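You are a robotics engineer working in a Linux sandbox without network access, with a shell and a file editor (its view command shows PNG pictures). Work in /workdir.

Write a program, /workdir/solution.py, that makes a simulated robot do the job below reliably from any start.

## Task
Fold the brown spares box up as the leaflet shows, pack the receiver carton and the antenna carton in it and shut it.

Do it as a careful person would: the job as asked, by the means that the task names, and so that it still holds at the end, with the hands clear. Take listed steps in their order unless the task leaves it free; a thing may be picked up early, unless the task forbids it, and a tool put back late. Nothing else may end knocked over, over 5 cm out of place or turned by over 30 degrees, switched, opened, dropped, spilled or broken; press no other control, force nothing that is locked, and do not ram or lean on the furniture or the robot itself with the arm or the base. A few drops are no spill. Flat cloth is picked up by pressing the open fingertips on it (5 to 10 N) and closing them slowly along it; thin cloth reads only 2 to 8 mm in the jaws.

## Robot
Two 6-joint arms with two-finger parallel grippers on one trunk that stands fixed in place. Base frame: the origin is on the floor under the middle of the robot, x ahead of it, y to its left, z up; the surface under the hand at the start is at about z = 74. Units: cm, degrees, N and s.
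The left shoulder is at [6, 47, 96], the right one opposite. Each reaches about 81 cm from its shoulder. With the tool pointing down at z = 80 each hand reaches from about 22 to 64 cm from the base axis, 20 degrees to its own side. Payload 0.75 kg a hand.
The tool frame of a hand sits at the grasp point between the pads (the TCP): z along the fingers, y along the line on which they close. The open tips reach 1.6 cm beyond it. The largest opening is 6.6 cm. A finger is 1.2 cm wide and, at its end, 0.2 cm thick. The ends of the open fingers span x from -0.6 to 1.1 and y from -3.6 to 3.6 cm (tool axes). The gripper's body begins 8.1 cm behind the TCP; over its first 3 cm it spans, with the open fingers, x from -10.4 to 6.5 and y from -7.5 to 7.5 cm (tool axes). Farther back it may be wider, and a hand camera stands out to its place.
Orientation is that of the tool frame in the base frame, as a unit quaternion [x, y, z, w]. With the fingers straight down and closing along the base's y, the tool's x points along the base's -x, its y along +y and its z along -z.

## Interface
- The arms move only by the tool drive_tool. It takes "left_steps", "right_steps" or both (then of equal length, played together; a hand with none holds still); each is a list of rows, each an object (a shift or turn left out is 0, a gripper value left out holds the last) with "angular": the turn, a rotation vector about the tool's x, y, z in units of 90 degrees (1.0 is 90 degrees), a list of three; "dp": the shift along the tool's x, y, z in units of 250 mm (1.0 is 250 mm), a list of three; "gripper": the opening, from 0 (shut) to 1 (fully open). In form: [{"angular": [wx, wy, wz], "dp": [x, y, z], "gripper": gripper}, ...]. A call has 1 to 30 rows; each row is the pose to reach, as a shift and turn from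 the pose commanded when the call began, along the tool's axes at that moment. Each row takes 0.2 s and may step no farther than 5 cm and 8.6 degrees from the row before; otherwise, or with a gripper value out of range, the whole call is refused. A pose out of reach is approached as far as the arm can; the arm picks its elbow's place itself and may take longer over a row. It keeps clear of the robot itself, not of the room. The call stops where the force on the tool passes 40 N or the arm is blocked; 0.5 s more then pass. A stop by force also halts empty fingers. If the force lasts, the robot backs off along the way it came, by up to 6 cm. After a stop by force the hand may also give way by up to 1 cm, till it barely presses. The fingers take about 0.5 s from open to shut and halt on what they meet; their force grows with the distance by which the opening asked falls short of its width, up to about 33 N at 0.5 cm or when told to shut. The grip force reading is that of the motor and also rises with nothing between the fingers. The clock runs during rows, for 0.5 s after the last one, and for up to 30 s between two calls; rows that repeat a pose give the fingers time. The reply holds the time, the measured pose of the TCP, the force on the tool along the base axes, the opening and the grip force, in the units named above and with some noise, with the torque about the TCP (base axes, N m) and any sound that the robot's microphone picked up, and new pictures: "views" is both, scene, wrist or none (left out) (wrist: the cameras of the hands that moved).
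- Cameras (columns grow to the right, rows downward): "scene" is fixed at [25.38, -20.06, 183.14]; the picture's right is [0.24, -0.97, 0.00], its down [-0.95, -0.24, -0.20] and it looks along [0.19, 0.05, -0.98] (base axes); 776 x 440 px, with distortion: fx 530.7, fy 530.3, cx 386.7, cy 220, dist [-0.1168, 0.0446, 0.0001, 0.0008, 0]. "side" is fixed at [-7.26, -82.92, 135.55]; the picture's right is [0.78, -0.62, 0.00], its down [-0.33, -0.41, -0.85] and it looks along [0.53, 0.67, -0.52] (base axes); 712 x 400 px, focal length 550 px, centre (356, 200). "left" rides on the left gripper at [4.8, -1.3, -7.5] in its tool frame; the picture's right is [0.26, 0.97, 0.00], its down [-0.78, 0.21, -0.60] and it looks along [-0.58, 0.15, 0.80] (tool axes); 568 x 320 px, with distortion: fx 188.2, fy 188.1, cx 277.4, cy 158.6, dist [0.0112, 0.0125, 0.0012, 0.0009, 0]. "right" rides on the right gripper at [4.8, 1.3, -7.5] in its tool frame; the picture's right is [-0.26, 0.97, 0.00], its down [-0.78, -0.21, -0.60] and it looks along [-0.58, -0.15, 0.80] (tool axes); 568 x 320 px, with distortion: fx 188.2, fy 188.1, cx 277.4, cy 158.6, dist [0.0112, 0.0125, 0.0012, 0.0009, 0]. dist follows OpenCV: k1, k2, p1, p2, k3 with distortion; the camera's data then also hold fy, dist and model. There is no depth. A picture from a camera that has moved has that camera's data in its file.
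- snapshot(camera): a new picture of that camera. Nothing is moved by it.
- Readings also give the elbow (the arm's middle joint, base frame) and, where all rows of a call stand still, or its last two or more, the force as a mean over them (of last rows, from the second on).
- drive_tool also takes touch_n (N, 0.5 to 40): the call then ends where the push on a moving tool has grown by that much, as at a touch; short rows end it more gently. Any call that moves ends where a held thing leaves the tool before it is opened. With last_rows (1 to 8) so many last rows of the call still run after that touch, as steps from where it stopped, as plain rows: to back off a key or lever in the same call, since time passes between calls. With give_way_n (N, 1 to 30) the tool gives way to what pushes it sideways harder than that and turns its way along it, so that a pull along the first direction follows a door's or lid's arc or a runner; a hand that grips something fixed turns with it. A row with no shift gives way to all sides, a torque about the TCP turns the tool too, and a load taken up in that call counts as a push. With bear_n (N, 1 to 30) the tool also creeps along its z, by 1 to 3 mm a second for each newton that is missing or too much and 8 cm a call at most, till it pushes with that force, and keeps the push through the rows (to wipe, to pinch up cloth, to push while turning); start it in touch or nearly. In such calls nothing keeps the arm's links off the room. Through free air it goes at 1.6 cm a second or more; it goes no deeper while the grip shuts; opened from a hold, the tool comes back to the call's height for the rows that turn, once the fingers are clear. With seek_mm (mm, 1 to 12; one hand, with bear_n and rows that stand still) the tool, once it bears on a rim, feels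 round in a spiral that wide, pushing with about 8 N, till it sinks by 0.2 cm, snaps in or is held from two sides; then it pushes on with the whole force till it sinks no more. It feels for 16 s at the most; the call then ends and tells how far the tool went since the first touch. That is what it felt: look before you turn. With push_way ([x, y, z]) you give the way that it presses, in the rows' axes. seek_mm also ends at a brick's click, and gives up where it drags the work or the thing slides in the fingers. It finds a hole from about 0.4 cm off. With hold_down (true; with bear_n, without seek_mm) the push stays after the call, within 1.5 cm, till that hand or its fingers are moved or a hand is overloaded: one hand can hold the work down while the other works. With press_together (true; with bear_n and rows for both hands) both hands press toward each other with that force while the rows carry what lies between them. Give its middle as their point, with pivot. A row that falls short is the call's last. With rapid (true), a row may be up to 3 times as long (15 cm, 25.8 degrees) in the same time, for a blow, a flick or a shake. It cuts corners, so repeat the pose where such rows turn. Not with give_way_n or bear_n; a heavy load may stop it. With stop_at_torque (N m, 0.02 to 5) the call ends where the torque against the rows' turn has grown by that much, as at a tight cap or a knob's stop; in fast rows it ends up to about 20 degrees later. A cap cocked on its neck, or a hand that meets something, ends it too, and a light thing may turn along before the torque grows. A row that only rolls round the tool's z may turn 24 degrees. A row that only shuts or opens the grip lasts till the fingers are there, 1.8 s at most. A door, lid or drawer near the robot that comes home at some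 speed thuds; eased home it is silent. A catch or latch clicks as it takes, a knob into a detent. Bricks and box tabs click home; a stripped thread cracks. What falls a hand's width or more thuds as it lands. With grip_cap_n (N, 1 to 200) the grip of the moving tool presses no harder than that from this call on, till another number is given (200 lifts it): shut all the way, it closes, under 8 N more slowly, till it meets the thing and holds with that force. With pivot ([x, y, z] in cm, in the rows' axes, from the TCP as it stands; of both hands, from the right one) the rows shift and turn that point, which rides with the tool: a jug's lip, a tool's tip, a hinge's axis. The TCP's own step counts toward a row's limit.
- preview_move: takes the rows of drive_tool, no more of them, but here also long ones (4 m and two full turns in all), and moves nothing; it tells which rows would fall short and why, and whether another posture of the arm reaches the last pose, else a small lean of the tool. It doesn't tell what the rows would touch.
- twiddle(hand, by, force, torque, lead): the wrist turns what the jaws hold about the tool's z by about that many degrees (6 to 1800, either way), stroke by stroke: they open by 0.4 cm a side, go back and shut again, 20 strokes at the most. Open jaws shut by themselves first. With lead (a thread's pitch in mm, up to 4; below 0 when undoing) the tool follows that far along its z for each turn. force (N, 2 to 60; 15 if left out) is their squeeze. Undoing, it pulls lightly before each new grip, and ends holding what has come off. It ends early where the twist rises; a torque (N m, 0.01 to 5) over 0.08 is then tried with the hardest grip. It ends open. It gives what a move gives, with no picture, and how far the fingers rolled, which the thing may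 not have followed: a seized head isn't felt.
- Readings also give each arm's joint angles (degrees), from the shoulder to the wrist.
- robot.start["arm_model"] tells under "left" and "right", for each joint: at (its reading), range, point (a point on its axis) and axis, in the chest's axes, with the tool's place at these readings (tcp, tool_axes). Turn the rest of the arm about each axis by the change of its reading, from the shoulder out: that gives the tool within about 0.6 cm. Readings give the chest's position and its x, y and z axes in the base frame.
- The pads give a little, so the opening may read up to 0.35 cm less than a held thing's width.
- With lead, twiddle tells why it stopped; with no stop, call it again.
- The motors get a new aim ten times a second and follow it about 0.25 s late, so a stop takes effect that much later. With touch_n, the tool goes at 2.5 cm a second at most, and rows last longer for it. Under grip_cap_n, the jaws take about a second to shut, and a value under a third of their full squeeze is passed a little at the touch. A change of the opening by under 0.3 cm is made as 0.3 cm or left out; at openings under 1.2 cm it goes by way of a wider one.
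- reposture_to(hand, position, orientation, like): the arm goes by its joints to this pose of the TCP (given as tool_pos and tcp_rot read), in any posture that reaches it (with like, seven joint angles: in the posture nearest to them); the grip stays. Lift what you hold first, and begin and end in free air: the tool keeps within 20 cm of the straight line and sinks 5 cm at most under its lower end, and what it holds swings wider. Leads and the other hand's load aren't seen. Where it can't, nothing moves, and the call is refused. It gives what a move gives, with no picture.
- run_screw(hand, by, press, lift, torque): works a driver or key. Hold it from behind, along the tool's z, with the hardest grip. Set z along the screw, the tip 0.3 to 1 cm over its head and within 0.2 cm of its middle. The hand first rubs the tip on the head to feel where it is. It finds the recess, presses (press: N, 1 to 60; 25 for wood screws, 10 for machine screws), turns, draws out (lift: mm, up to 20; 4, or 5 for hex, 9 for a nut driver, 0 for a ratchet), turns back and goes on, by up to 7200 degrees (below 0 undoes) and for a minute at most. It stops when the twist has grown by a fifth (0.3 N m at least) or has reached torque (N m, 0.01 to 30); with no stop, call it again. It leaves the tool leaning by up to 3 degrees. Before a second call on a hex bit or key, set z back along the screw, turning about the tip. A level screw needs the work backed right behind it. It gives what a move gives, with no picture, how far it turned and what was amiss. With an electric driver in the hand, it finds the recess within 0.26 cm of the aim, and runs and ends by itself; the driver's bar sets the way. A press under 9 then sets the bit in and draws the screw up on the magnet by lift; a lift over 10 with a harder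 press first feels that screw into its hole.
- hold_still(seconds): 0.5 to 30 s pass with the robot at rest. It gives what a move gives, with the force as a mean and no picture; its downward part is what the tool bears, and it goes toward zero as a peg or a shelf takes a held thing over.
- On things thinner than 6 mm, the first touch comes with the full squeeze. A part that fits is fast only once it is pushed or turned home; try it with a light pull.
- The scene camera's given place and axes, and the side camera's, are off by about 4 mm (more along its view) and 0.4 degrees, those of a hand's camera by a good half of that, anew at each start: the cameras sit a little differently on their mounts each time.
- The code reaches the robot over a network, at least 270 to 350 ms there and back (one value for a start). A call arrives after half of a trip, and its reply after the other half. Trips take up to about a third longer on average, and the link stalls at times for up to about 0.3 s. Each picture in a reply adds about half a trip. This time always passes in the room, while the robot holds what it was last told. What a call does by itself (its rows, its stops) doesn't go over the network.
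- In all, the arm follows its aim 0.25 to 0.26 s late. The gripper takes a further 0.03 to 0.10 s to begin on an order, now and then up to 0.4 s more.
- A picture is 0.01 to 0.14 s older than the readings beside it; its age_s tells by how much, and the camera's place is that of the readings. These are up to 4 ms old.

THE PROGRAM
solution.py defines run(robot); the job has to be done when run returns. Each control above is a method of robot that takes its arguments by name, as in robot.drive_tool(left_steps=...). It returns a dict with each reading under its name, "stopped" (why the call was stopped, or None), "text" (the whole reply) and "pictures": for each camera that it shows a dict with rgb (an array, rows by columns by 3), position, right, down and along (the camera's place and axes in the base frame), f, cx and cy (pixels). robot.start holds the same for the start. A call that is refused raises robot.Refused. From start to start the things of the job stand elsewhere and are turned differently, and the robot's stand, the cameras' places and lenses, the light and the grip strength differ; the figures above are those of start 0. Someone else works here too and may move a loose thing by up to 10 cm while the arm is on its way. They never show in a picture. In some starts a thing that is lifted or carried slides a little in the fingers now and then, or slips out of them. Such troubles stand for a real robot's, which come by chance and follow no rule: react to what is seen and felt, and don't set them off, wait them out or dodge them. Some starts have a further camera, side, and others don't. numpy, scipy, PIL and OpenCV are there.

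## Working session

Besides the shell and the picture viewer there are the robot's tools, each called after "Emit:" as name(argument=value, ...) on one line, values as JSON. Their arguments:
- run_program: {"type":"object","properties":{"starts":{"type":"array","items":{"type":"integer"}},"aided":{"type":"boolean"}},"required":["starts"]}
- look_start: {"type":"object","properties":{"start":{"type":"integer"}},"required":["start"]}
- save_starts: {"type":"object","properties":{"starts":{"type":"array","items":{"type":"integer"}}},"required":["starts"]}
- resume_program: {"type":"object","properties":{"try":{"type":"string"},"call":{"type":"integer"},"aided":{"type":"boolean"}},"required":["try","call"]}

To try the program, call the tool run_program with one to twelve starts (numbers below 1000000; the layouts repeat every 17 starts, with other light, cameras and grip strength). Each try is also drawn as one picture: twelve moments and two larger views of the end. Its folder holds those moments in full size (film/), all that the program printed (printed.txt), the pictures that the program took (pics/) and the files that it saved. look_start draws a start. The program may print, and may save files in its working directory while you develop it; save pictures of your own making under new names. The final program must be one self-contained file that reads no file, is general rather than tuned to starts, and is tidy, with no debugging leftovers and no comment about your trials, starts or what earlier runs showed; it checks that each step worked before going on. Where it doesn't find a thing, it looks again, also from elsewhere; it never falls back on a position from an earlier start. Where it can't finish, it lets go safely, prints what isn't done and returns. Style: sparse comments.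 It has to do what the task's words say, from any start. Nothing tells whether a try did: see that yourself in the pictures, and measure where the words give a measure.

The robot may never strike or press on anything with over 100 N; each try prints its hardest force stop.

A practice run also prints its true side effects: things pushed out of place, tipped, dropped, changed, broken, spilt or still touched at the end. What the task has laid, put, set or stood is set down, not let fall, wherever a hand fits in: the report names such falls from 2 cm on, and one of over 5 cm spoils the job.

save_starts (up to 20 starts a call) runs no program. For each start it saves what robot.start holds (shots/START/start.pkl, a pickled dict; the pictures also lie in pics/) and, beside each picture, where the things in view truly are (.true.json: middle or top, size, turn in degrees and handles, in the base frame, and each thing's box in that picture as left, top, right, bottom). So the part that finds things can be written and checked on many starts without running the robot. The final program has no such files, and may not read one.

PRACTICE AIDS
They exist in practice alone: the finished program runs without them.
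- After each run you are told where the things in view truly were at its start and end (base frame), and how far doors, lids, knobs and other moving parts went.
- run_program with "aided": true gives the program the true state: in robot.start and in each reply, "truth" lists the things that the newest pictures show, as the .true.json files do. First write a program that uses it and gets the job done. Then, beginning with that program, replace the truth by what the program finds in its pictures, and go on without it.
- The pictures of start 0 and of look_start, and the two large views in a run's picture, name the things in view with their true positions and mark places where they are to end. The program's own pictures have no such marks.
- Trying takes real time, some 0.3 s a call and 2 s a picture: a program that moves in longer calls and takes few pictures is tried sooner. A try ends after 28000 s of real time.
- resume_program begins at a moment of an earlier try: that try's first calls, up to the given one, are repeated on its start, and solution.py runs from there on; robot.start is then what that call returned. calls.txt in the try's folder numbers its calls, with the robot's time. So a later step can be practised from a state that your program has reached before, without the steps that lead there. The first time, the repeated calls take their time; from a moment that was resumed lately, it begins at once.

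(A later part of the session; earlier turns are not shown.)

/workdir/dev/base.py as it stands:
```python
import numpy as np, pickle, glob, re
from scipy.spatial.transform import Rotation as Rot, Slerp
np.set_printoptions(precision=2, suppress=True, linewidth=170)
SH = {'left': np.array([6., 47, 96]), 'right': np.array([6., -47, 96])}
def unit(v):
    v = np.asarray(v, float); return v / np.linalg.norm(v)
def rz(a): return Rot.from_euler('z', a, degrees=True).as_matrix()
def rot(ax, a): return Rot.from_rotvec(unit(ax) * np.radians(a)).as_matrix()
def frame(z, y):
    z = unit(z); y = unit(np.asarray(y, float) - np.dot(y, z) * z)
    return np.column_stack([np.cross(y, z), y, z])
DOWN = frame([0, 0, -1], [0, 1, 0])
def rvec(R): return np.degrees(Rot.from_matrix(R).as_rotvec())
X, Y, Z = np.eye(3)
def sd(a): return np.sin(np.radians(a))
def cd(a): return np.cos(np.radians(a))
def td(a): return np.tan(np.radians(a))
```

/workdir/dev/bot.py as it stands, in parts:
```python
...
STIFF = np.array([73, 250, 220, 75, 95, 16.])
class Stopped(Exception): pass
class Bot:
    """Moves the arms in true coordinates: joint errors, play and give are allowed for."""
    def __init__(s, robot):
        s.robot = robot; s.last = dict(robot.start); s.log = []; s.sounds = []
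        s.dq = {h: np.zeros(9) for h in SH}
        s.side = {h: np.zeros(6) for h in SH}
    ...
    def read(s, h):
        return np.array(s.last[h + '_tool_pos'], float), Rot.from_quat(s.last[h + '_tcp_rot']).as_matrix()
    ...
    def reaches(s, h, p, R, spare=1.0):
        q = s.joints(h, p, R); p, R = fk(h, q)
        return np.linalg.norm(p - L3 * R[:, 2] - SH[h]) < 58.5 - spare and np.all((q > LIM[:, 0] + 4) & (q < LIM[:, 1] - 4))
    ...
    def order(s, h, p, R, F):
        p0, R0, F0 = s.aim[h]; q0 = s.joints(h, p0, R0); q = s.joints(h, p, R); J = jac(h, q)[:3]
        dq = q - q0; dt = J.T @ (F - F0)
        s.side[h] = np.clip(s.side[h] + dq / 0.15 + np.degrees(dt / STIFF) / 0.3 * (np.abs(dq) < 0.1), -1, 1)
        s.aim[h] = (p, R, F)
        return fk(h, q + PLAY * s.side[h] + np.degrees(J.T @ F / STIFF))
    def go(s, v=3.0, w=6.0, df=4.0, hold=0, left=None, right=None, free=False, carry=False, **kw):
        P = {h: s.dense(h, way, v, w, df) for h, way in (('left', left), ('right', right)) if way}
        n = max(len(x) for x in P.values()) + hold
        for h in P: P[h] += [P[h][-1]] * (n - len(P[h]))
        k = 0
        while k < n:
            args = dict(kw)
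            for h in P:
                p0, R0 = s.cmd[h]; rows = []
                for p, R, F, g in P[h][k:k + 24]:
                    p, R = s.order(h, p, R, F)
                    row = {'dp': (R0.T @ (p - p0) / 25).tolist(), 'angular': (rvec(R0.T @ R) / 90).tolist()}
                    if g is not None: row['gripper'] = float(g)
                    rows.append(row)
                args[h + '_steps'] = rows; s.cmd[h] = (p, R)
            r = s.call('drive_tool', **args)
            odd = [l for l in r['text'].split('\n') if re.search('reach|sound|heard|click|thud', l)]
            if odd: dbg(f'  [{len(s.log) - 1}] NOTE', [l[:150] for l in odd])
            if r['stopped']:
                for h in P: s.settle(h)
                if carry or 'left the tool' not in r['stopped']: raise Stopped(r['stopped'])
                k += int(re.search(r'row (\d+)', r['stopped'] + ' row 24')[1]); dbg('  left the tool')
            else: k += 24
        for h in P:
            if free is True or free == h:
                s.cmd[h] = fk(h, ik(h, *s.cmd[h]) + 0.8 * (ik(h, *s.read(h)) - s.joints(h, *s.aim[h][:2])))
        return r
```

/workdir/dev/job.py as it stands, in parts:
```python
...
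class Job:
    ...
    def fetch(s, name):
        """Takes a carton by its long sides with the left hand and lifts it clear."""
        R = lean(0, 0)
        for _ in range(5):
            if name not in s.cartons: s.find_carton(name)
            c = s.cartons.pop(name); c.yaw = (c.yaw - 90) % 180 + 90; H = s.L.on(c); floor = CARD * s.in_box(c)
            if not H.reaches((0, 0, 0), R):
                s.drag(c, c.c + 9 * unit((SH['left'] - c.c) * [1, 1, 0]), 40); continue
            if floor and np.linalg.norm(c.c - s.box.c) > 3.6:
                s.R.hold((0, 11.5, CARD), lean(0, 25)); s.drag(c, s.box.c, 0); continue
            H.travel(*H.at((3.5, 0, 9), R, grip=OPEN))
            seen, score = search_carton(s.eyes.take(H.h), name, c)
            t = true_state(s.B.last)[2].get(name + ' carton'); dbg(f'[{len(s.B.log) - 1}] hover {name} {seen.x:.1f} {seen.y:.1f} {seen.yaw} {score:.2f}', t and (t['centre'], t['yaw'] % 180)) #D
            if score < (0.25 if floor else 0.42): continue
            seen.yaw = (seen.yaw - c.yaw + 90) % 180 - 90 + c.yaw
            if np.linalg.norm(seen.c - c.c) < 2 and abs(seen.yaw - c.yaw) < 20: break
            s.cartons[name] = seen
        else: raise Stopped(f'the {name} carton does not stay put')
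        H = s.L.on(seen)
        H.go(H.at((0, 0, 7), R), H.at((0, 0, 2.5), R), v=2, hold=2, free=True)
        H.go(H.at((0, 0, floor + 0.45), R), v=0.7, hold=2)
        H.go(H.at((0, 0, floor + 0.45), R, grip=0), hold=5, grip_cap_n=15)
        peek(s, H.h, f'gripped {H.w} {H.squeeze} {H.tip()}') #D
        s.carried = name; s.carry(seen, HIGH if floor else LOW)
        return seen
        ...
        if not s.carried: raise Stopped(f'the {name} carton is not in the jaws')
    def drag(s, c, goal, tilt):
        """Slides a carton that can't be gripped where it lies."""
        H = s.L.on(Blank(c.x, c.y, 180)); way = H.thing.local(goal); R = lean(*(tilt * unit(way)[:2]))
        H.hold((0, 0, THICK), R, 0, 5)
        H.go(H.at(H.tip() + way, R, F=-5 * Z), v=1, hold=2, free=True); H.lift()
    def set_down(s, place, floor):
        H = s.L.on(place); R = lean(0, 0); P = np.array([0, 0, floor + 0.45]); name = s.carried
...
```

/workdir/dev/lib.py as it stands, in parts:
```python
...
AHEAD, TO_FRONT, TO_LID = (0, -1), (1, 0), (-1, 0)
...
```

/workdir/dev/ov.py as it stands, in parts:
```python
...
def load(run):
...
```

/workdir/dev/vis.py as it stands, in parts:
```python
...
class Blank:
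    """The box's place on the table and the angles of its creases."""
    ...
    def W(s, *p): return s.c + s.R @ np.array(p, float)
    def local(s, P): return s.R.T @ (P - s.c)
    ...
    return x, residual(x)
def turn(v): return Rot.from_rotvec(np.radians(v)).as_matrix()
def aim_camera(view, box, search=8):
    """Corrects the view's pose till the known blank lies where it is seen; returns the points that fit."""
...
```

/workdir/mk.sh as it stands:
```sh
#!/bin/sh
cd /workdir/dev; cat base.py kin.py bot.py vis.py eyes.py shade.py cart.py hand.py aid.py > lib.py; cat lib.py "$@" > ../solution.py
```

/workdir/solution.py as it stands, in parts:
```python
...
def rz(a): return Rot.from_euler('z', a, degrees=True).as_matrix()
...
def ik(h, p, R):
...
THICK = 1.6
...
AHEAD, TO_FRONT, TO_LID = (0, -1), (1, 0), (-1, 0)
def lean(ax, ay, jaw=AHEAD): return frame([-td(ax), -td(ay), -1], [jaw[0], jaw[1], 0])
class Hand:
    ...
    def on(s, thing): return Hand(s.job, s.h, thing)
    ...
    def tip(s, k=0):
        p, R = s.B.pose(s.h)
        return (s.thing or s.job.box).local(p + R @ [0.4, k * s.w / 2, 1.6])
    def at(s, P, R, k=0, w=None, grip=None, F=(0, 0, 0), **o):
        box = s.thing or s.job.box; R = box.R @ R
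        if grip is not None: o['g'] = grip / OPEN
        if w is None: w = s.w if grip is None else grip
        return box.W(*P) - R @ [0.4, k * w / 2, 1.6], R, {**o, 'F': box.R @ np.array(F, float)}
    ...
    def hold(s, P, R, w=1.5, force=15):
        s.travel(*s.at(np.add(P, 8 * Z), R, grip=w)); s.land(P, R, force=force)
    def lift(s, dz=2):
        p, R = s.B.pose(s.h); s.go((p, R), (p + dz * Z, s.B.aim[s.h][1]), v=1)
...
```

```bash
cd /workdir && python3 - <<'E'
import pickle,numpy as np,sys
sys.path.insert(0,'.')
L=pickle.load(open('runs/051_start0/log.pkl','rb'))
import solution as S
for i in range(52,60):
    n,a,d,cmd,aim,dq=L[i]
    print(i,n,len(a.get('left_steps',[])),d.get('left_tool_pos'),d.get('left_joint angles'),d.get('stopped'),'cmd',cmd['left'][0],'aim',aim['left'][0], S.ik('left',*cmd['left']))
print(L[58][2]['text'])
E
```

```text
52 snapshot 0 None None None cmd [ 27.32  41.81 102.25] aim [ 28.  42. 102.] [ 11.16 -23.38 120.54   2.76  87.01   9.79]
53 drive_tool 18 [54.03, 16.99, 83.75] [32.1, 33.3, 0.0, 91.5, -0.9, 23.3, 27.8] None cmd [53.98 16.56 83.58] aim [53.76 15.02 85.09] [32.33 33.53 91.44  0.45 22.81 27.05]
54 drive_tool 9 [54.6, 16.55, 77.19] [32.2, 41.9, 0.0, 91.0, -1.2, 14.1, 28.6] None cmd [54.23 16.63 76.82] aim [53.76 15.02 78.09] [32.33 41.84 91.73 -1.56 13.84 29.11]
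55 drive_tool 4 [54.6, 16.55, 77.0] [32.2, 42.2, 0.0, 90.9, -1.2, 13.9, 28.6] None cmd [54.33 16.59 76.52] aim [53.76 15.02 77.69] [32.33 42.37 91.5  -1.78 13.37 29.34]
56 drive_tool 4 [54.78, 16.37, 76.61] [32.2, 42.9, 0.0, 90.9, -1.2, 12.3, 29.0] None cmd [54.55 16.49 75.82] aim [53.76 15.02 76.79] [32.33 43.56 90.97 -2.35 12.35 29.91]
57 drive_tool 2 [54.8, 16.34, 76.62] [32.3, 43.0, 0.0, 90.1, -1.5, 13.8, 29.6] None cmd [54.25 16.5  75.4 ] aim [54.04 14.67 77.37] [32.5  44.03 90.26 -2.3  14.25 29.98]
58 drive_tool 11 [51.37, 20.33, 77.49] [32.1, 35.3, 0.0, 106.8, -78.4, 4.5, 106.8] None cmd [49.06 20.6  78.03] aim [46.59 19.67 77.35] [  32.25   32.07  114.94 -167.2     8.4  -165.11]
59 snapshot 0 None None None cmd [51.37 20.33 77.49] aim [48.88 17.86 77.42] [ 32.09  35.13 106.98 -78.79   4.42 107.22]
clock: 136.6
left_tool_pos: [51.37, 20.33, 77.49]
left_tcp_rot: [0.018, 0.947, -0.129, 0.292]
left_wrist_force: [5.0, -2.8, -0.5]
left_ft_torque: [0.0, -0.04, 0.03]
left_grip_width: 0.0
left_grasp_force: 24.6
left_joint angles: [32.1, 35.3, 0.0, 106.8, -78.4, 4.5, 106.8]
left_elbow: [24.8, 35.2, 117.1]
left hand out of reach, approached as far as the arm can: row 7 (row 7: the arm can't take that pose from this posture; short by 1.1 cm and 5.0 degrees)
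right_tool_pos: [27.52, -46.17, 102.05]
right_tcp_rot: [0.001, 1.0, 0.002, 0.002]
right_wrist_force: [-0.1, 0.4, 0.5]
right_ft_torque: [-0.03, -0.02, -0.04]
right_grip_width: 6.6
right_grasp_force: 0.0
right_joint angles: [2.1, -27.2, 0.0, 123.7, 0.2, 83.2, 2.1]
right_elbow: [-2.38, -47.3, 125.41]
left joints allow a turn about the tool's z of: [300.0, -70.0]
chest position: [-0.01, 0.0, 96.01]
chest axes: [[1.0, 0.0, 0.0], [0.0, 1.0, 0.0001], [0.0, -0.0001, 1.0]]
```

```bash
cd /workdir && cat dev/sub.py && PYTHONPATH=dev python3 - <<'E'
import re
def sub(f,a,b):
    t=open(f).read(); assert t.count(a)==1,(f,a,t.count(a)); open(f,'w').write(t.replace(a,b))
sub('dev/job.py',"s.drag(c, c.c + 9 * unit((SH['left'] - c.c) * [1, 1, 0]), 40); continue","s.drag(c, c.c + 9 * unit((SH['left'] - c.c) * [1, 1, 0])); continue")
sub('dev/job.py',"s.drag(c, s.box.c, 0); continue","s.drag(c, s.box.c); continue")
sub('dev/job.py','''    def drag(s, c, goal, tilt):
        """Slides a carton that can't be gripped where it lies."""
        H = s.L.on(Blank(c.x, c.y, 180)); way = H.thing.local(goal); R = lean(*(tilt * unit(way)[:2]))
        H.hold((0, 0, THICK), R, 0, 5)
        H.go(H.at(H.tip() + way, R, F=-5 * Z), v=1, hold=2, free=True); H.lift()
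''','''    def drag(s, c, goal):
        """Slides a carton that can't be gripped where it lies."""
        H = s.L.on(Blank(c.x, c.y, 180)); way = H.thing.local(goal); ori = lambda a: rot(np.cross(Z, way), a) @ lean(0, 0)
        tilt = next((a for a in range(0, 50, 5) if H.reaches((0, 0, 9), ori(a))), 50)
        H.hold((0, 0, THICK), ori(tilt), 0, 5)
        H.go(H.at(H.tip() + way, ori(max(tilt - 15, 0)), F=-5 * Z), v=1, hold=2, free=True); H.lift()
''')
sub('dev/bot.py','''                    p, R = s.order(h, p, R, F)
                    row''','''                    p, R = s.cmd[h] = toward(*s.cmd[h], *s.order(h, p, R, F))
                    row''')
sub('dev/bot.py',"args[h + '_steps'] = rows; s.cmd[h] = (p, R)","args[h + '_steps'] = rows")
sub('dev/bot.py','class Stopped(Exception): pass\n','''class Stopped(Exception): pass
def toward(p0, R0, p, R):
    """As much of the way to the second pose as one row may go."""
    swing = rvec(R0.T @ R); part = 1 / max(1, np.linalg.norm(p - p0) / 4.95, np.linalg.norm(swing) / 8.5)
    return p0 + part * (p - p0), R0 @ turn(part * swing)
''')
sub('dev/vis.py',"def turn(v): return Rot.from_rotvec(np.radians(v)).as_matrix()\n","")
sub('dev/base.py',"def rvec(R)","def turn(v): return Rot.from_rotvec(np.radians(v)).as_matrix()\ndef rvec(R)")
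E
./mk.sh job.py; python3 - <<'E'
import solution as S, numpy as np
from solution import *
# check the drag's lean direction and wrist angle
for c in [(54.2,14.5),(62,5),(62,30),(50,5),(68,10)]:
    b=Blank(*c,180); goal=b.c+9*unit((SH['left']-b.c)*[1,1,0]); way=b.local(goal)
    ori=lambda a: rot(np.cross(Z,way),a)@lean(0,0)
    def pose(P,R):
        R=b.R@R; return b.W(*P)-R@[0.4,0,1.6],R
    def reach(P,R):
        p,R=pose(P,R); return np.linalg.norm(p-20*R[:,2]-SH['left'])
    t=next((a for a in range(0,50,5) if reach((0,0,9),ori(a))<57.5),50)
    print(c,t,reach((0,0,9),ori(t)),reach((0,0,1.6),ori(t)),ik('left',*pose((0,0,1.6),ori(t))),ik('left',*pose(way+1.6*Z,ori(max(t-15,0)))))
E
```

```text
def sub(p,*pairs):
    t=open('/workdir/dev/'+p).read()
    for a,b in zip(pairs[::2],pairs[1::2]):
        assert a in t,(p,a); t=t.replace(a,b)
    open('/workdir/dev/'+p,'w').write(t)
def redo(p,name,text):
    import re
    t=open('/workdir/dev/'+p).read(); ind=re.match(' *',text)[0]
    m=re.search(r'^%sdef %s\(.*?(?=^ {0,%d}\S|\Z)'%(ind,name,len(ind)),t,re.S|re.M); assert m,name
    open('/workdir/dev/'+p,'w').write(t[:m.start()]+text+t[m.end():])
(54.2, 14.5) 5 57.22350182695864 56.59326675356074 [33.76 56.81 53.19  0.02 65.01 33.76] [33.73 42.44 81.83 -0.   55.73 33.73]
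(62, 5) 40 56.486197492763004 56.47935178005919 [36.63 61.37 53.78  0.37 24.84 36.34] [36.61 49.2  72.47  0.2  33.33 36.46]
(62, 30) 10 55.776548158263125 55.157740267375885 [16.77 53.51 60.22  0.03 56.26 16.75] [16.75 43.17 80.37 -0.   56.46 16.75]
(50, 5) 15 56.08205547866771 55.519919370189484 [43.38 54.76 58.54  0.09 51.7  43.33] [43.36 47.06 72.6  -0.   60.34 43.36]
(68, 10) 45 57.2262024853085 57.379052991958545 [30.62 65.01 48.81  0.4  21.18 30.31] [30.6  51.13 70.38  0.23 28.49 30.43]
```

Emit:
run_program(starts=[0], aided=true)

```text
start 0: the program ran to its end; ended at 1161 s after 497 calls; force stops 0; side effects: spares box inner is still touched; picture: runs/052_start0/film.png
truly, at the start (base frame, cm): brown spares box middle [45.5, -20.2, 74.1], turned -155.0 degrees; receiver carton middle [38.3, 13.6, 74.8], turned 153.0 degrees; brown spares box inside top [45.6, -20.3, 74.3], turned -155.0 degrees; antenna carton middle [53.7, 14.5, 74.8], turned 139.0 degrees; brown spares box right side middle [35.5, -24.8, 74.1], turned to -0.0 degrees (shut 90.0, open 0.0); brown spares box right front ear middle [30.7, -14.6, 74.1], turned to -0.0 degrees (shut 90.0, open 0.0); brown spares box right back ear middle [40.3, -35.0, 74.1], turned to 0.0 degrees (shut 90.0, open 0.0); brown spares box front wall middle [40.6, -9.7, 74.1], turned to -0.0 degrees (shut 90.0, open 0.0); brown spares box wall top middle [39.2, -6.8, 74.1], turned to -0.0 degrees (shut 90.0, open 0.0); brown spares box back wall middle [50.4, -30.6, 74.1], turned to -0.0 degrees (shut 90.0, open 0.0); brown spares box inner wall middle [37.9, -4.0, 74.1], turned to -0.0 degrees (shut 90.0, open 0.0); brown spares box left side middle [55.5, -15.5, 74.1], turned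 to -0.0 degrees (shut 90.0, open 0.0); brown spares box left front ear middle [50.7, -5.3, 74.1], turned to -0.0 degrees (shut 90.0, open 0.0); brown spares box left back ear middle [60.2, -25.7, 74.1], turned to 0.0 degrees (shut 90.0, open 0.0); brown spares box right lid wing middle [46.2, -45.1, 74.1], turned to 0.0 degrees (shut 90.0, open 0.0); brown spares box lid middle [55.0, -40.6, 74.1], turned to 0.0 degrees (shut 90.0, open 0.0)
truly, at the end (base frame, cm): brown spares box middle [27.8, 34.5, 88.8], turned -180.0 degrees; receiver carton middle [36.4, 53.1, 74.8], turned 180.0 degrees; brown spares box inside top [27.8, 34.3, 88.9], turned -180.0 degrees; antenna carton middle [36.5, 43.2, 74.8], turned -180.0 degrees; brown spares box inner wall middle [25.1, 41.9, 102.8], turned to 0.1 degrees (shut 90.0, open 0.0); brown spares box wall top middle [25.7, 41.9, 99.7], turned to 2.8 degrees (shut 90.0, open 0.0); brown spares box front wall middle [26.3, 41.7, 96.6], turned to 51.2 degrees (shut 90.0, open 0.0); brown spares box left front ear middle [32.9, 39.6, 98.3], turned to 78.6 degrees (shut 90.0, open 0.0); brown spares box right front ear middle [20.2, 39.7, 95.6], turned to 78.0 degrees (shut 90.0, open 0.0); brown spares box left side middle [36.7, 33.0, 92.7], turned to 63.4 degrees (shut 90.0, open 0.0); brown spares box right side middle [18.6, 32.9, 89.3], turned to 73.9 degrees (shut 90.0, open 0.0); brown spares box left back ear middle [35.7, 24.2, 87.3], turned to 51.2 degrees (shut 90.0, open 0.0); brown spares box right back ear middle [22.1, 24.7, 85.0], turned to 64.8 degrees (shut 90.0, open 0.0); brown spares box back wall middle [29.1, 24.8, 82.8], turned to 11.5 degrees (shut 90.0, open 0.0); brown spares box lid middle [29.9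, 14.6, 78.9], turned to 3.5 degrees (shut 90.0, open 0.0); brown spares box left lid wing middle [39.6, 14.3, 80.7], turned to 1.0 degrees (shut 90.0, open 0.0)
truly, parts that move: brown spares box right side turns from 90 (shut) to 0 (open) degrees: -0 at the start, -0 to 134.6 on the way, 73.9 at the end; brown spares box right front ear turns from 90 (shut) to 0 (open) degrees: -0 at the start, -0.8 to 145 on the way, 78 at the end; brown spares box right back ear turns from 90 (shut) to 0 (open) degrees: 0 at the start, -0.8 to 151.6 on the way, 64.8 at the end; brown spares box front wall turns from 90 (shut) to 0 (open) degrees: -0 at the start, -0.2 to 91.3 on the way, 51.2 at the end; brown spares box wall top turns from 90 (shut) to 0 (open) degrees: -0 at the start, -20.5 to 59.6 on the way, 2.8 at the end; brown spares box back wall turns from 90 (shut) to 0 (open) degrees: -0 at the start, -0 to 25.4 on the way, 11.5 at the end; brown spares box inner wall turns from 90 (shut) to 0 (open) degrees: -0 at the start, -65.3 to 120.8 on the way, 0.1 at the end; brown spares box left side turns from 90 (shut) to 0 (open) degrees: -0 at the start, -0 to 134.2 on the way, 63.4 at the end
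Trouble (roll the front wall over): the tabs did not click
Trouble (roll the front wall over): the tabs did not click
Trouble (roll the front wall over): the box is not in sight
Trouble (roll the front wall over): the box is not in sight
Not done: roll the front wall over, fold the back wall up, fold the far wing in, fold the near wing in, fold the flap in, pack the receiver carton, pack the antenna carton, shut the lid
```

```bash
cd /workdir; cut -c1-230 runs/052_start0/dbg.txt | sed -n '10,200p'
```

```text
[36] hover receiver 39.0 13.2 153 0.85 ([38.3, 13.6, 74.8], 153.0)
[40] gripped 5.05 15.2 [ 0.03 -0.03  0.45] | (45.5,-20.2,205) d(0.2,-0.3,-0) 
[47] down 5.05 15.7 [-0.02  0.05  0.38] | (45.5,-20.2,205) d(0.2,-0.3,-0) 
== [50] put the antenna carton aside
[52] scene antenna 54.2 14.5 141 0.71
[61] scene antenna 46.8 19.5 138 0.66
[63] hover antenna 47.0 19.2 138 0.55 ([46.3, 19.6, 74.8], 139.0)
[67] gripped 4.06 15.6 [0.24 0.04 0.18] | (45.5,-20.2,205) d(0.2,-0.3,-0) 
[74] down 4.06 15.6 [ 0.13 -0.05  0.3 ] | (45.5,-20.2,205) d(0.2,-0.3,-0) 
== [77] lay the blank square
[79] look 0.70  | (45.5,-20.2,205) d(0.2,-0.2,-0) 
  [81] confirm 0.61 0.60
[90] look 0.84  | (39.6,-9.7,207) d(0.2,-0.3,0) 
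  [92] confirm 0.81 0.81
[101] look 0.86  | (38.7,-7.9,207) d(0.2,-0.2,0) 
  [103] confirm 0.80 0.81
[120] look 0.86  | (39.2,-8.6,188) d(0.2,-0.2,0) 
  [122] confirm 0.82 0.82
[131] look 0.89  | (38.1,-7.9,188) d(0.3,-0.2,0) 
== [131] learn the arms' errors
[173] look 0.89  | (38.1,-7.9,188) d(0.3,-0.2,0) 
calibrated [189, 67, 112, 73, 88, 83, 99, 67, 111, 50, 23, 72, 38, 63, 85, 65, 120, 101, 124] 0.89 [ 1.22  0.21  0.15 -2.84 -4.84  2.62 -1.25 -0.    0.12] [ 0.14  0.09  0.03 -0.72 -0.14 -3.32  0.24 -0.01  0.03]
  edge 28.75 dense [ 0.13 -0.12  0.  ]
[174] calibrated | (38.1,-7.9,188) d(0.3,-0.1,-0) 
== [174] fold the far side up
  [176] confirm 0.84 0.84
[193] look 0.90  | (38.7,-8.2,182) d(0.3,-0.1,0) 
[195] hover (1, 0) | (38.7,-8.2,182) d(0.3,-0.1,0) 
  [196] confirm 0.74 0.73
[209] rolled [-0.1   0.07  0.12] [array([-0.01, -0.15,  0.02]), 6.1, 8.5, (6.05, 10.1), (6.02, 9.4), (6.0, 8.7), (5.95, 8.1), (5.87, 5.8), (5.7, 5.4), (5.21, 0.1)] | (38.2,-8.4,181) d(0.8,0.1,-1) SF=15
[213] look 0.88  | (37.9,-8.5,181) d(0.3,-0.1,0) 
  [215] confirm 0.83 0.83
[225] mid [-0.85  0.4   0.25] | (37.7,-8.7,180) d(0.5,0.1,-1) SF=91
[231] over [ 0.26 -0.19  0.13] | (37.7,-8.7,180) d(0.5,0.1,-1) SF=134
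[238] look 0.98 SF:74 | (37.6,-8.6,180) d(0.2,-0.1,0) 
== [238] fold the near side up
[241] hover (1, 0) | (37.6,-8.6,180) d(0.2,-0.1,0) SF=78
  [242] confirm 0.78 0.77
[255] rolled [ 0.1  -0.07  0.13] [array([ 0.05, -0.06,  0.02]), 6.02, 9.9, (6.0, 9.2), (5.97, 9.2), (5.94, 9.9), (5.9, 8.6), (5.86, 6.9), (5.81, 5.6), (5.68, 6.1)] | (37.7,-8.6,180) d(0.1,-0.1,0) SN=45 SF=78
[260] look 0.97  | (38.0,-8.6,180) d(0.2,-0.1,0) 
  [262] confirm 0.94 0.94
[273] mid [ 1.02 -0.19 -0.27] | (38.3,-9.0,180) d(-0.1,0.3,0) SN=87 SF=78
[279] over [-0.25 -0.11 -0.06] | (38.3,-9.0,180) d(-0.1,0.3,0) SN=135 SF=78
[286] look 0.92 SN:74 | (38.3,-9.0,180) d(0.1,-0.1,0) 
== [286] start the inner wall
  [288] confirm 0.70 0.69
[297] look 0.90  | (38.4,0.8,180) d(0.2,-0.0,-0) 
[299] hover (0, -1) | (38.4,0.8,180) d(0.2,-0.0,-0) SN=78 SF=77
  [300] confirm 0.90 0.89
[313] rolled [-0.12 -0.27  0.16] [array([ 0.01, -0.12,  0.08]), 6.09, 8.9, (6.06, 9.0), (6.04, 9.7), (6.01, 9.1), (6.0, 7.6), (5.95, 7.3), (5.9, 5.1), (5.79, 7.2)] | (38.5,1.0,180) d(0.1,-0.2,-0) SN=78 SF=77 top=12 inn=34
[317] look 0.88  | (38.5,0.8,180) d(0.1,-0.1,-0) inn=13
== [317] fold the back ears in
  [319] confirm 0.89 0.89
[329] ear [ 0.09  0.11 -0.27] | (38.6,0.4,180) d(0.0,0.3,-0) SN=75 SF=77 ENb=152 inn=13
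[335] ear [ 0.32 -0.15 -0.13] | (38.6,0.4,180) d(0.0,0.3,-0) SN=74 SF=75 ENb=82 EFb=144 inn=13
[341] look 0.88 ENb:79 EFb:79 | (38.6,0.4,180) d(0.3,0.0,0) ENb=82 inn=13
== [341] fold the front ears in
  [343] confirm 0.83 0.83
[353] ear [ 0.09 -0.23 -0.13] | (38.6,0.5,180) d(0.3,-0.1,0) SN=74 SF=75 ENf=145 ENb=82 EFb=78 inn=13
[359] ear [-0.03 -0.07 -0.07] | (38.6,0.5,180) d(0.3,-0.1,0) SF=74 ENf=78 ENb=82 EFf=146 EFb=78 inn=13
[364] look 0.88 ENf:79 EFf:79 | (38.6,0.5,180) d(0.2,-0.1,0) ENf=78 EFf=79 inn=13
== [364] roll the front wall over
  [367] confirm 0.70 0.70
[376] up | (38.9,0.8,180) d(-0.1,-0.4,0) SN=74 SF=74 ENf=86 ENb=82 EFf=86 EFb=78 fro=80 top=8 inn=26
[379] rest | (38.9,0.8,180) d(-0.1,-0.4,0) SN=74 SF=74 ENf=78 ENb=82 EFf=79 EFb=78 fro=39 inn=16
[384] above [0.13 4.13 7.5 ] | (38.9,0.8,180) d(-0.1,-0.4,0) SN=74 SF=74 ENf=78 ENb=82 EFf=79 EFb=78 fro=39 inn=16
[387] braced [-0.35  4.08  4.54] 3.27 0.0 | (38.9,0.8,180) d(-0.1,-0.4,0) SN=88 SF=85 ENf=84 ENb=84 EFf=79 EFb=81 fro=34 inn=15
[390] above [-0.24  4.59  7.11] | (38.7,0.8,180) d(0.1,-0.4,0) SN=79 SF=79 ENf=78 ENb=75 EFf=79 EFb=72 fro=34 inn=15
[393] braced [0.25 3.87 4.28] 2.57 1.1 | (38.8,0.8,180) d(0.0,-0.4,0) SN=92 SF=83 ENf=88 ENb=75 EFf=79 EFb=76 fro=33 inn=15
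[395] up | (38.8,0.8,180) d(0.0,-0.4,0) SN=92 SF=83 ENf=90 ENb=75 EFf=90 EFb=76 fro=90 top=8 inn=23
  left the tool
[403] rolled [-0.26  0.    0.11] 4.14 0.7 | (38.9,0.6,180) d(-0.1,-0.2,0) SN=91 SF=86 ENf=90 ENb=75 EFf=89 EFb=78 fro=88 top=59 inn=84
  left the tool
[411] shut 0.81 [ 0.37 -8.49  0.8 ] 33.6 | (38.4,0.7,180) d(0.4,-0.3,0) SN=88 SF=88 ENf=90 ENb=80 EFf=90 EFb=76 fro=90 top=59 inn=121
[415] open 4.93 [-0.2  -7.2   1.51] 8.5 | (38.6,0.9,179) d(0.2,-0.4,-1) SN=86 SF=85 ENf=88 ENb=79 EFf=88 EFb=73 fro=80 top=28 inn=85
[422] pressed 4.58 [ 0.98 -8.58  2.94] 31.3 | (37.8,0.2,181) d(1.0,0.3,1) t5 SN=78 SF=75 ENf=78 ENb=71 EFf=79 EFb=62 fro=17 top=12 inn=112 bac=5
!! [422] the tabs did not click
[423]  | (37.8,0.2,181) d(1.0,0.3,1) t5 SN=78 SF=75 ENf=78 ENb=71 EFf=79 EFb=62 fro=17 top=12 inn=112 bac=5
[431] look 0.71  | (37.3,0.6,177) d(0.3,-0.1,0) ENf=78 EFf=79 fro=25 top=14 inn=70 lid=-2
  believed {'SF': 70, 'SN': 74, 'inn': 90, 'ENb': 60, 'EFb': 60, 'ENf': 79, 'EFf': 79, 'fro': 0, 'top': 25}
[436] above [-0.06  4.1   7.52] | (37.3,0.6,177) d(0.3,-0.1,0) SN=74 SF=68 ENf=78 ENb=68 EFf=79 EFb=61 fro=25 top=14 inn=70 bac=3 lid=-2
[439] braced [-0.28  4.63  3.44] 3.44 0.0 | (36.3,1.0,177) d(1.3,-0.4,0) t5 SN=90 SF=72 ENf=77 ENb=68 EFf=78 EFb=49 fro=10 inn=70 bac=5
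[442] above [0.27 4.32 7.12] | (36.3,1.0,177) d(1.3,-0.4,0) SN=79 SF=72 ENf=77 ENb=65 EFf=78 EFb=62 fro=16 top=14 inn=70 bac=3
[445] braced [0.11 4.03 3.98] 2.43 0.1 | (36.8,1.5,177) d(0.9,-1.0,0) t5 SN=85 SF=90 ENf=77 ENb=65 EFf=78 EFb=64 fro=13 inn=69 bac=6
[449] up again | (36.9,1.6,177) d(0.8,-1.1,0) t9 SN=82 SF=88 ENf=77 ENb=67 EFf=80 EFb=65 fro=24 top=16 inn=69 bac=9
[455] rolled [-0.55 -0.44  0.54] 4.46 20.3 | (36.9,1.6,178) d(0.8,-1.1,1) t10 SN=76 SF=88 ENf=84 ENb=67 EFf=88 EFb=65 fro=74 inn=89 bac=10
[462] shut 4.44 [-0.29 -7.71  1.94] 32.7 | (36.8,1.8,178) d(0.9,-1.3,1) t7 SN=76 SF=89 ENf=85 ENb=67 EFf=88 EFb=65 fro=74 inn=89 bac=7
[466] open 5.06 [-0.63 -8.06  1.55] 1.0 | (37.0,1.7,178) d(0.7,-1.8,1) t5 SN=75 SF=90 ENf=86 ENb=67 EFf=89 EFb=65 fro=79 top=11 inn=70 bac=6
[473] pressed 0.22 [-1.48 -8.2   6.61] 32.8 | (37.9,-0.5,181) d(-0.4,0.3,4) SN=74 SF=92 ENf=94 ENb=64 EFf=108 EFb=73 fro=91 top=14 inn=-65
!! [473] the tabs did not click
[474]  | (37.9,-0.5,181) d(-0.4,0.3,4) SN=74 SF=92 ENf=94 ENb=64 EFf=108 EFb=73 fro=91 top=14 inn=-65
!! [488] the box is not in sight
[489]  | (27.7,34.6,180) d(11.8,-34.2,3) t37 SN=74 SF=63 ENf=78 ENb=65 EFf=79 EFb=51 fro=51 top=3 bac=12 lid=4
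!! [496] the box is not in sight
[497]  | (27.8,34.5,180) d(11.7,-34.1,3) t37 SN=74 SF=63 ENf=78 ENb=65 EFf=79 EFb=51 fro=51 top=3 bac=12 lid=4
```

```bash
cd /workdir && cat > dev/clear.py <<'E'
import sys; sys.path.insert(0,'/workdir')
from solution import *
from scipy.spatial import cKDTree
def cloud(P,R,w):
    out=[]
    for b in [(-3.5,3,-7.5,7.5,-11,-8),(-3,3,-2.8,2.8,-23,-11),(-11.8,-3,-2.2,2.2,-15,-9),(3.5,6.3,-3.4,3.4,-10,-7)]:
        out.append(np.stack(np.meshgrid(*[np.linspace(b[i],b[i+1],int((b[i+1]-b[i])/.5)+2) for i in (0,2,4)]),-1).reshape(-1,3))
    for z in np.arange(-8,1.61,.4):
        f=min((1.6-z)/7.1,1)
        for k in (1,-1): out.append(np.array([(x,k*(w/2+y),z) for x in np.linspace(-.1-1.2*f,.9+2.5*f,6) for y in np.linspace(0,.2+2.4*f,4)]))
    return (np.vstack(out)-[.4,0,1.6])@R.T+P
def gap(a,b):
    A,B=cloud(*a),cloud(*b); d,i=cKDTree(A).query(B); j=d.argmin(); return d[j].round(1),B[j]
if __name__=='__main__':
  for xl,al in (-4,0),(-4.5,0),(-4,-8):
    for xr,R,n in [(4.5,lean(0,55,TO_FRONT),'plain'),(4.5,lean(25,52,TO_FRONT),'lean'),(4.5,rz(-20)@lean(0,55,TO_FRONT),'yaw20'),(4.5,rz(-30)@lean(0,55,TO_FRONT),'yaw30'),(4.5,rz(-40)@lean(0,50,TO_FRONT),'yaw40')]:
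        B=cloud((xr,-9.1,6.3),R,0); b=Blank(38.5,1,180); Rw=b.R@R; p=b.W(xr,-9.1,6.3)-Rw@[.4,0,1.6]
        print(xl,al,n,gap(((xl,-8.35,1),lean(al,0),1),((xr,-9.1,6.3),R,0)),'low',B[B[:,2].argmin()],ik('right',p,Rw))
E
python3 dev/clear.py
```

```text
-4 0 plain (np.float64(0.2), array([-1.55, -1.88, 12.72])) low [ 4.5  -8.81  5.89] [  54.76   45.98   84.6    89.95   28.21 -112.  ]
-4 0 lean (np.float64(1.4), array([-0.06, -0.6 , 13.77])) low [ 4.69 -8.84  5.87] [  61.73   42.64   90.75  135.56    9.51 -153.03]
-4 0 yaw20 (np.float64(1.1), array([-0.35, -0.5 , 13.86])) low [ 4.6  -8.83  5.89] [  61.57   42.77   91.47  142.13   11.28 -147.53]
-4 0 yaw30 (np.float64(2.6), array([ 4.43, -6.39,  9.27])) low [ 4.64 -8.85  5.89] [  65.34   42.66   91.71 -154.55   10.23  157.98]
-4 0 yaw40 (np.float64(2.8), array([ 4.66, -6.91,  9.15])) low [ 4.71 -8.85  5.92] [ 68.55  43.26  86.65 -83.64  14.2   95.61]
-4.5 0 plain (np.float64(0.1), array([-2.03, -1.88, 12.72])) low [ 4.5  -8.81  5.89] [  54.76   45.98   84.6    89.95   28.21 -112.  ]
-4.5 0 lean (np.float64(1.9), array([-0.06, -0.6 , 13.77])) low [ 4.69 -8.84  5.87] [  61.73   42.64   90.75  135.56    9.51 -153.03]
-4.5 0 yaw20 (np.float64(1.6), array([-0.44, -0.75, 14.24])) low [ 4.6  -8.83  5.89] [  61.57   42.77   91.47  142.13   11.28 -147.53]
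-4.5 0 yaw30 (np.float64(3.0), array([ 4.43, -6.39,  9.27])) low [ 4.64 -8.85  5.89] [  65.34   42.66   91.71 -154.55   10.23  157.98]
-4.5 0 yaw40 (np.float64(3.3), array([ 4.6 , -7.2 ,  8.85])) low [ 4.71 -8.85  5.92] [ 68.55  43.26  86.65 -83.64  14.2   95.61]
-4 -8 plain (np.float64(0.1), array([-3.  , -1.26, 12.58])) low [ 4.5  -8.81  5.89] [  54.76   45.98   84.6    89.95   28.21 -112.  ]
-4 -8 lean (np.float64(3.1), array([-0.06, -0.31, 13.4 ])) low [ 4.69 -8.84  5.87] [  61.73   42.64   90.75  135.56    9.51 -153.03]
-4 -8 yaw20 (np.float64(2.8), array([-0.53, -1.  , 14.62])) low [ 4.6  -8.83  5.89] [  61.57   42.77   91.47  142.13   11.28 -147.53]
-4 -8 yaw30 (np.float64(3.9), array([ 4.51, -5.43, 10.13])) low [ 4.64 -8.85  5.89] [  65.34   42.66   91.71 -154.55   10.23  157.98]
-4 -8 yaw40 (np.float64(4.2), array([ 4.73, -6.62,  9.46])) low [ 4.71 -8.85  5.92] [ 68.55  43.26  86.65 -83.64  14.2   95.61]
```

```bash
cd /workdir && PYTHONPATH=dev python3 - <<'E'
from clear import *
b=Blank(38,1,180)
def J(h,P,R):
    Rw=b.R@R; p=b.W(*P)-Rw@[.4,0,1.6]; return ik(h,p,Rw).round(0), np.linalg.norm(p-20*Rw[:,2]-SH[h]).round(1)
for xl,al,jl in (4,0,AHEAD),(4,15,AHEAD),(3,25,AHEAD),(4.5,0,(0,1)),(4,15,(0,1)),(3,25,(0,1)),(-4,-15,AHEAD):
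    print('L',xl,al,jl,J('left',(xl,-8.35,1),lean(al,0,jl)), 'lowest body', cloud((xl,-8.35,1),lean(al,0,jl),1)[:-1200][:,2].min().round(1))
    xr=-4.5*np.sign(xl)
    for R,n in [(lean(0,55,TO_FRONT),'plain55'),(lean(0,65,TO_FRONT),'plain65'),(lean(0,50,AHEAD),'ahead50'),(lean(0,50,(0,1)),'rev50'),(lean(0,35,TO_FRONT),'plain35')]:
        print('   ',n,gap(((xl,-8.35,1),lean(al,0,jl),1),((xr,-9.1,6.3),R,0)),J('right',(xr,-9.1,6.3),R))
E
```

```text
Traceback (most recent call last):
  File "<stdin>", line 1, in <module>
  File "/workdir/dev/clear.py", line 2, in <module>
    from solution import *
  File "/workdir/solution.py", line 136, in <module>
    import cv2
ModuleNotFoundError: No module named 'cv2'
```

```bash
cd /workdir && echo $PYTHONPATH; cat > /tmp/c.py <<'E'
import sys; sys.path.insert(0,'/workdir/dev')
from clear import *
b=Blank(38,1,180)
def J(h,P,R):
    Rw=b.R@R; p=b.W(*P)-Rw@[.4,0,1.6]; return ik(h,p,Rw).round(0), np.linalg.norm(p-20*Rw[:,2]-SH[h]).round(1)
for xl,al,jl in (4,0,AHEAD),(4,15,AHEAD),(3,25,AHEAD),(4.5,0,(0,1)),(4,15,(0,1)),(3,25,(0,1)),(-4,-15,AHEAD):
    print('L',xl,al,jl,J('left',(xl,-8.35,1),lean(al,0,jl)), 'lowest body', cloud((xl,-8.35,1),lean(al,0,jl),1)[:-1200][:,2].min().round(1))
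    xr=-4.5*np.sign(xl)
    for R,n in [(lean(0,55,TO_FRONT),'plain55'),(lean(0,65,TO_FRONT),'plain65'),(lean(0,50,AHEAD),'ahead50'),(lean(0,50,(0,1)),'rev50'),(lean(0,35,TO_FRONT),'plain35')]:
        print('   ',n,gap(((xl,-8.35,1),lean(al,0,jl),1),((xr,-9.1,6.3),R,0)),J('right',(xr,-9.1,6.3),R))
E
python3 /tmp/c.py | sed 's/np.float64//g; s/array//g'
```

```text
L 4 0 (0, -1) (([53., 40., 89., -0., 51., 53.]), (47.2)) lowest body 9.6
    plain55 ((0.1), ([ 0.1 , -1.88, 12.72])) (([ 47.,  55.,  65.,  71.,  36., -95.]), (54.0))
    plain65 ((0.1), ([ 0.1 , -0.87, 12.39])) (([  46.,   56.,   70.,   94.,   39., -118.]), (52.8))
    ahead50 ((0.1), ([-2.81, -6.16, 11.5 ])) (([48., 56., 62., 59., 37.,  7.]), (54.9))
    rev50 ((0.1), ([ 4.28, -0.78, 13.6 ])) (([  48.,   55.,   64.,   60.,   36., -174.]), (54.3))
    plain35 ((0.0), ([ 1.06, -6.05, 17.45])) (([ 51.,  60.,  45.,  28.,  50., -52.]), (58.0))
L 4 15 (0, -1) (([ 59.,  36.,  98., -20.,  40.,  74.]), (44.0)) lowest body 7.8
    plain55 ((0.1), ([ 3.  , -1.26, 12.58])) (([ 47.,  55.,  65.,  71.,  36., -95.]), (54.0))
    plain65 ((0.1), ([ 3.  , -1.26, 12.21])) (([  46.,   56.,   70.,   94.,   39., -118.]), (52.8))
    ahead50 ((0.1), ([-2.36, -6.24, 18.49])) (([48., 56., 62., 59., 37.,  7.]), (54.9))
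    rev50 ((0.1), ([ 5.74, -0.78, 13.6 ])) (([  48.,   55.,   64.,   60.,   36., -174.]), (54.3))
    plain35 ((0.0), ([-2.3 , -8.61, 18.9 ])) (([ 51.,  60.,  45.,  28.,  50., -52.]), (58.0))
L 3 25 (0, -1) (([ 62.,  36., 102., -39.,  37.,  92.]), (42.8)) lowest body 6.3
    plain55 ((0.5), ([ 3.  , -0.81, 11.2 ])) (([ 47.,  55.,  65.,  71.,  36., -95.]), (54.0))
    plain65 ((0.5), ([ 3.  , -0.87, 11.37])) (([  46.,   56.,   70.,   94.,   39., -118.]), (52.8))
    ahead50 ((0.1), ([-2.36, -6.57, 18.22])) (([48., 56., 62., 59., 37.,  7.]), (54.9))
    rev50 ((0.0), ([ 5.26, -0.82, 12.93])) (([  48.,   55.,   64.,   60.,   36., -174.]), (54.3))
    plain35 ((0.1), ([-2.79, -6.61, 17.49])) (([ 51.,  60.,  45.,  28.,  50., -52.]), (58.0))
L 4.5 0 (0, 1) (([  54.,   38.,   91.,   -0.,   50., -126.]), (46.4)) lowest body 9.6
    plain55 ((0.1), ([ 2.03, -1.88, 12.72])) (([ 47.,  55.,  65.,  71.,  36., -95.]), (54.0))
    plain65 ((0.2), ([ 2.03, -0.87, 12.39])) (([  46.,   56.,   70.,   94.,   39., -118.]), (52.8))
    ahead50 ((0.2), ([-1.61, -5.5 , 12.58])) (([48., 56., 62., 59., 37.,  7.]), (54.9))
    rev50 ((0.1), ([ 3.3 , -0.78, 13.6 ])) (([  48.,   55.,   64.,   60.,   36., -174.]), (54.3))
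    plain35 ((0.1), ([ 2.03, -6.05, 17.45])) (([ 51.,  60.,  45.,  28.,  50., -52.]), (58.0))
L 4 15 (0, 1) (([  60.,   36.,   99.,  -21.,   39., -105.]), (43.6)) lowest body 8.1
    plain55 ((1.0), ([ 3.  , -0.81, 11.2 ])) (([ 47.,  55.,  65.,  71.,  36., -95.]), (54.0))
    plain65 ((1.0), ([ 3.  , -0.67, 10.95])) (([  46.,   56.,   70.,   94.,   39., -118.]), (52.8))
    ahead50 ((0.7), ([ 1.4 , -4.39, 14.06])) (([48., 56., 62., 59., 37.,  7.]), (54.9))
    rev50 ((0.1), ([ 5.74, -0.78, 13.6 ])) (([  48.,   55.,   64.,   60.,   36., -174.]), (54.3))
    plain35 ((1.2), ([ 1.06, -4.13, 14.54])) (([ 51.,  60.,  45.,  28.,  50., -52.]), (58.0))
L 3 25 (0, 1) (([ 63.,  36., 102., -39.,  36., -86.]), (42.4)) lowest body 5.5
    plain55 ((1.7), ([ 3.  , -0.54, 10.82])) (([ 47.,  55.,  65.,  71.,  36., -95.]), (54.0))
    plain65 ((1.7), ([ 3.  , -0.67, 10.95])) (([  46.,   56.,   70.,   94.,   39., -118.]), (52.8))
    ahead50 ((1.2), ([ 1.4 , -4.39, 14.06])) (([48., 56., 62., 59., 37.,  7.]), (54.9))
    rev50 ((0.0), ([ 7.21, -0.82, 12.93])) (([  48.,   55.,   64.,   60.,   36., -174.]), (54.3))
    plain35 ((0.9), ([ 2.52, -4.51, 14.8 ])) (([ 51.,  60.,  45.,  28.,  50., -52.]), (58.0))
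L -4 -15 (0, -1) (([42., 58., 54., 10., 80., 39.]), (56.4)) lowest body 8.1
    plain55 ((1.0), ([-3.  , -0.81, 11.2 ])) (([  55.,   46.,   85.,   91.,   28., -113.]), (48.3))
    plain65 ((1.0), ([-3.  , -0.67, 10.95])) (([  54.,   48.,   89.,  115.,   36., -137.]), (47.1))
    ahead50 ((0.1), ([-5.74, -0.78, 13.6 ])) (([55., 46., 83., 75., 27., -7.]), (49.3))
    rev50 ((0.7), ([-1.4 , -4.39, 14.06])) (([ 56.,  45.,  84.,  77.,  26., 171.]), (48.8))
    plain35 ((1.2), ([-1.06, -4.13, 14.54])) (([ 59.,  47.,  70.,  31.,  36., -52.]), (52.8))
```

```bash
cd /workdir && ls runs | sed -n '28,53p' | tr '\n' ' '; echo; cut -c1-220 runs/033*/printed.txt | head -60
```

```text
027_start10 028_start10 029_start10 030_start10 031_start10 032_start10 033_start10 034_start10 035_start10 036_start10 037_start10 038_start10 039_start10 040_start10 041_start10 042_start10 043_start10 044_start10 045_start0 045_start13 046_start0 046_start13 047_start13 048_start13 049_start13 050_start13 
[213] over [ 0.3  -0.28  0.  ] [-5.99, -3.21, 4.9] | 39.1 -1.8 176.0  SN=131 SF=78
[215] over [ 0.37 -0.26  0.1 ] [-8.44, -6.28, 7.19] | 39.1 -1.8 176.0  SN=137 ENf=-5 ENb=-5 SF=78
[217] over [ 0.42 -0.29  0.25] [-9.61, -8.23, 10.14] | 39.1 -1.8 176.0  SN=142 ENf=-14 ENb=-14 SF=78
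[219] over [ 0.46 -0.3   0.45] [-10.98, -9.79, 13.09] | 39.1 -1.8 176.0  SN=145 ENf=-23 ENb=-23 SF=78
[221] rest | 39.1 -1.8 176.0  SN=85 ENb=-8 ENf=-8 SF=78
[225] over [-0.53  0.48 -0.15] [9.89, 5.3, -2.41] | 39.1 -1.8 176.0  SF=134 ENf=-8 SN=84 ENb=-8
[227] over [-0.83  0.49  0.2 ] [8.92, 4.19, 0.67] | 39.1 -1.8 176.0  SF=135 ENf=-8 SN=84 ENb=-8
[229] over [-1.06  0.49  0.53] [6.87, 0.86, 3.82] | 39.1 -1.8 176.0  SF=136 EFf=-3 EFb=-3 ENf=-8 SN=84 ENb=-8
[231] over [-1.17  0.45  0.72] [6.15, 0.11, 8.51] | 39.1 -1.8 176.0  SF=139 EFf=-9 EFb=-9 ENf=-8 SN=84 ENb=-8
[233] rest | 39.1 -1.8 176.0  SF=82 ENf=-8 SN=84 ENb=-8
[239]  38.86 -1.80 175.9 0.69 0.70 | 39.0 -1.7 176.0  ENf=-8 ENb=-8
```

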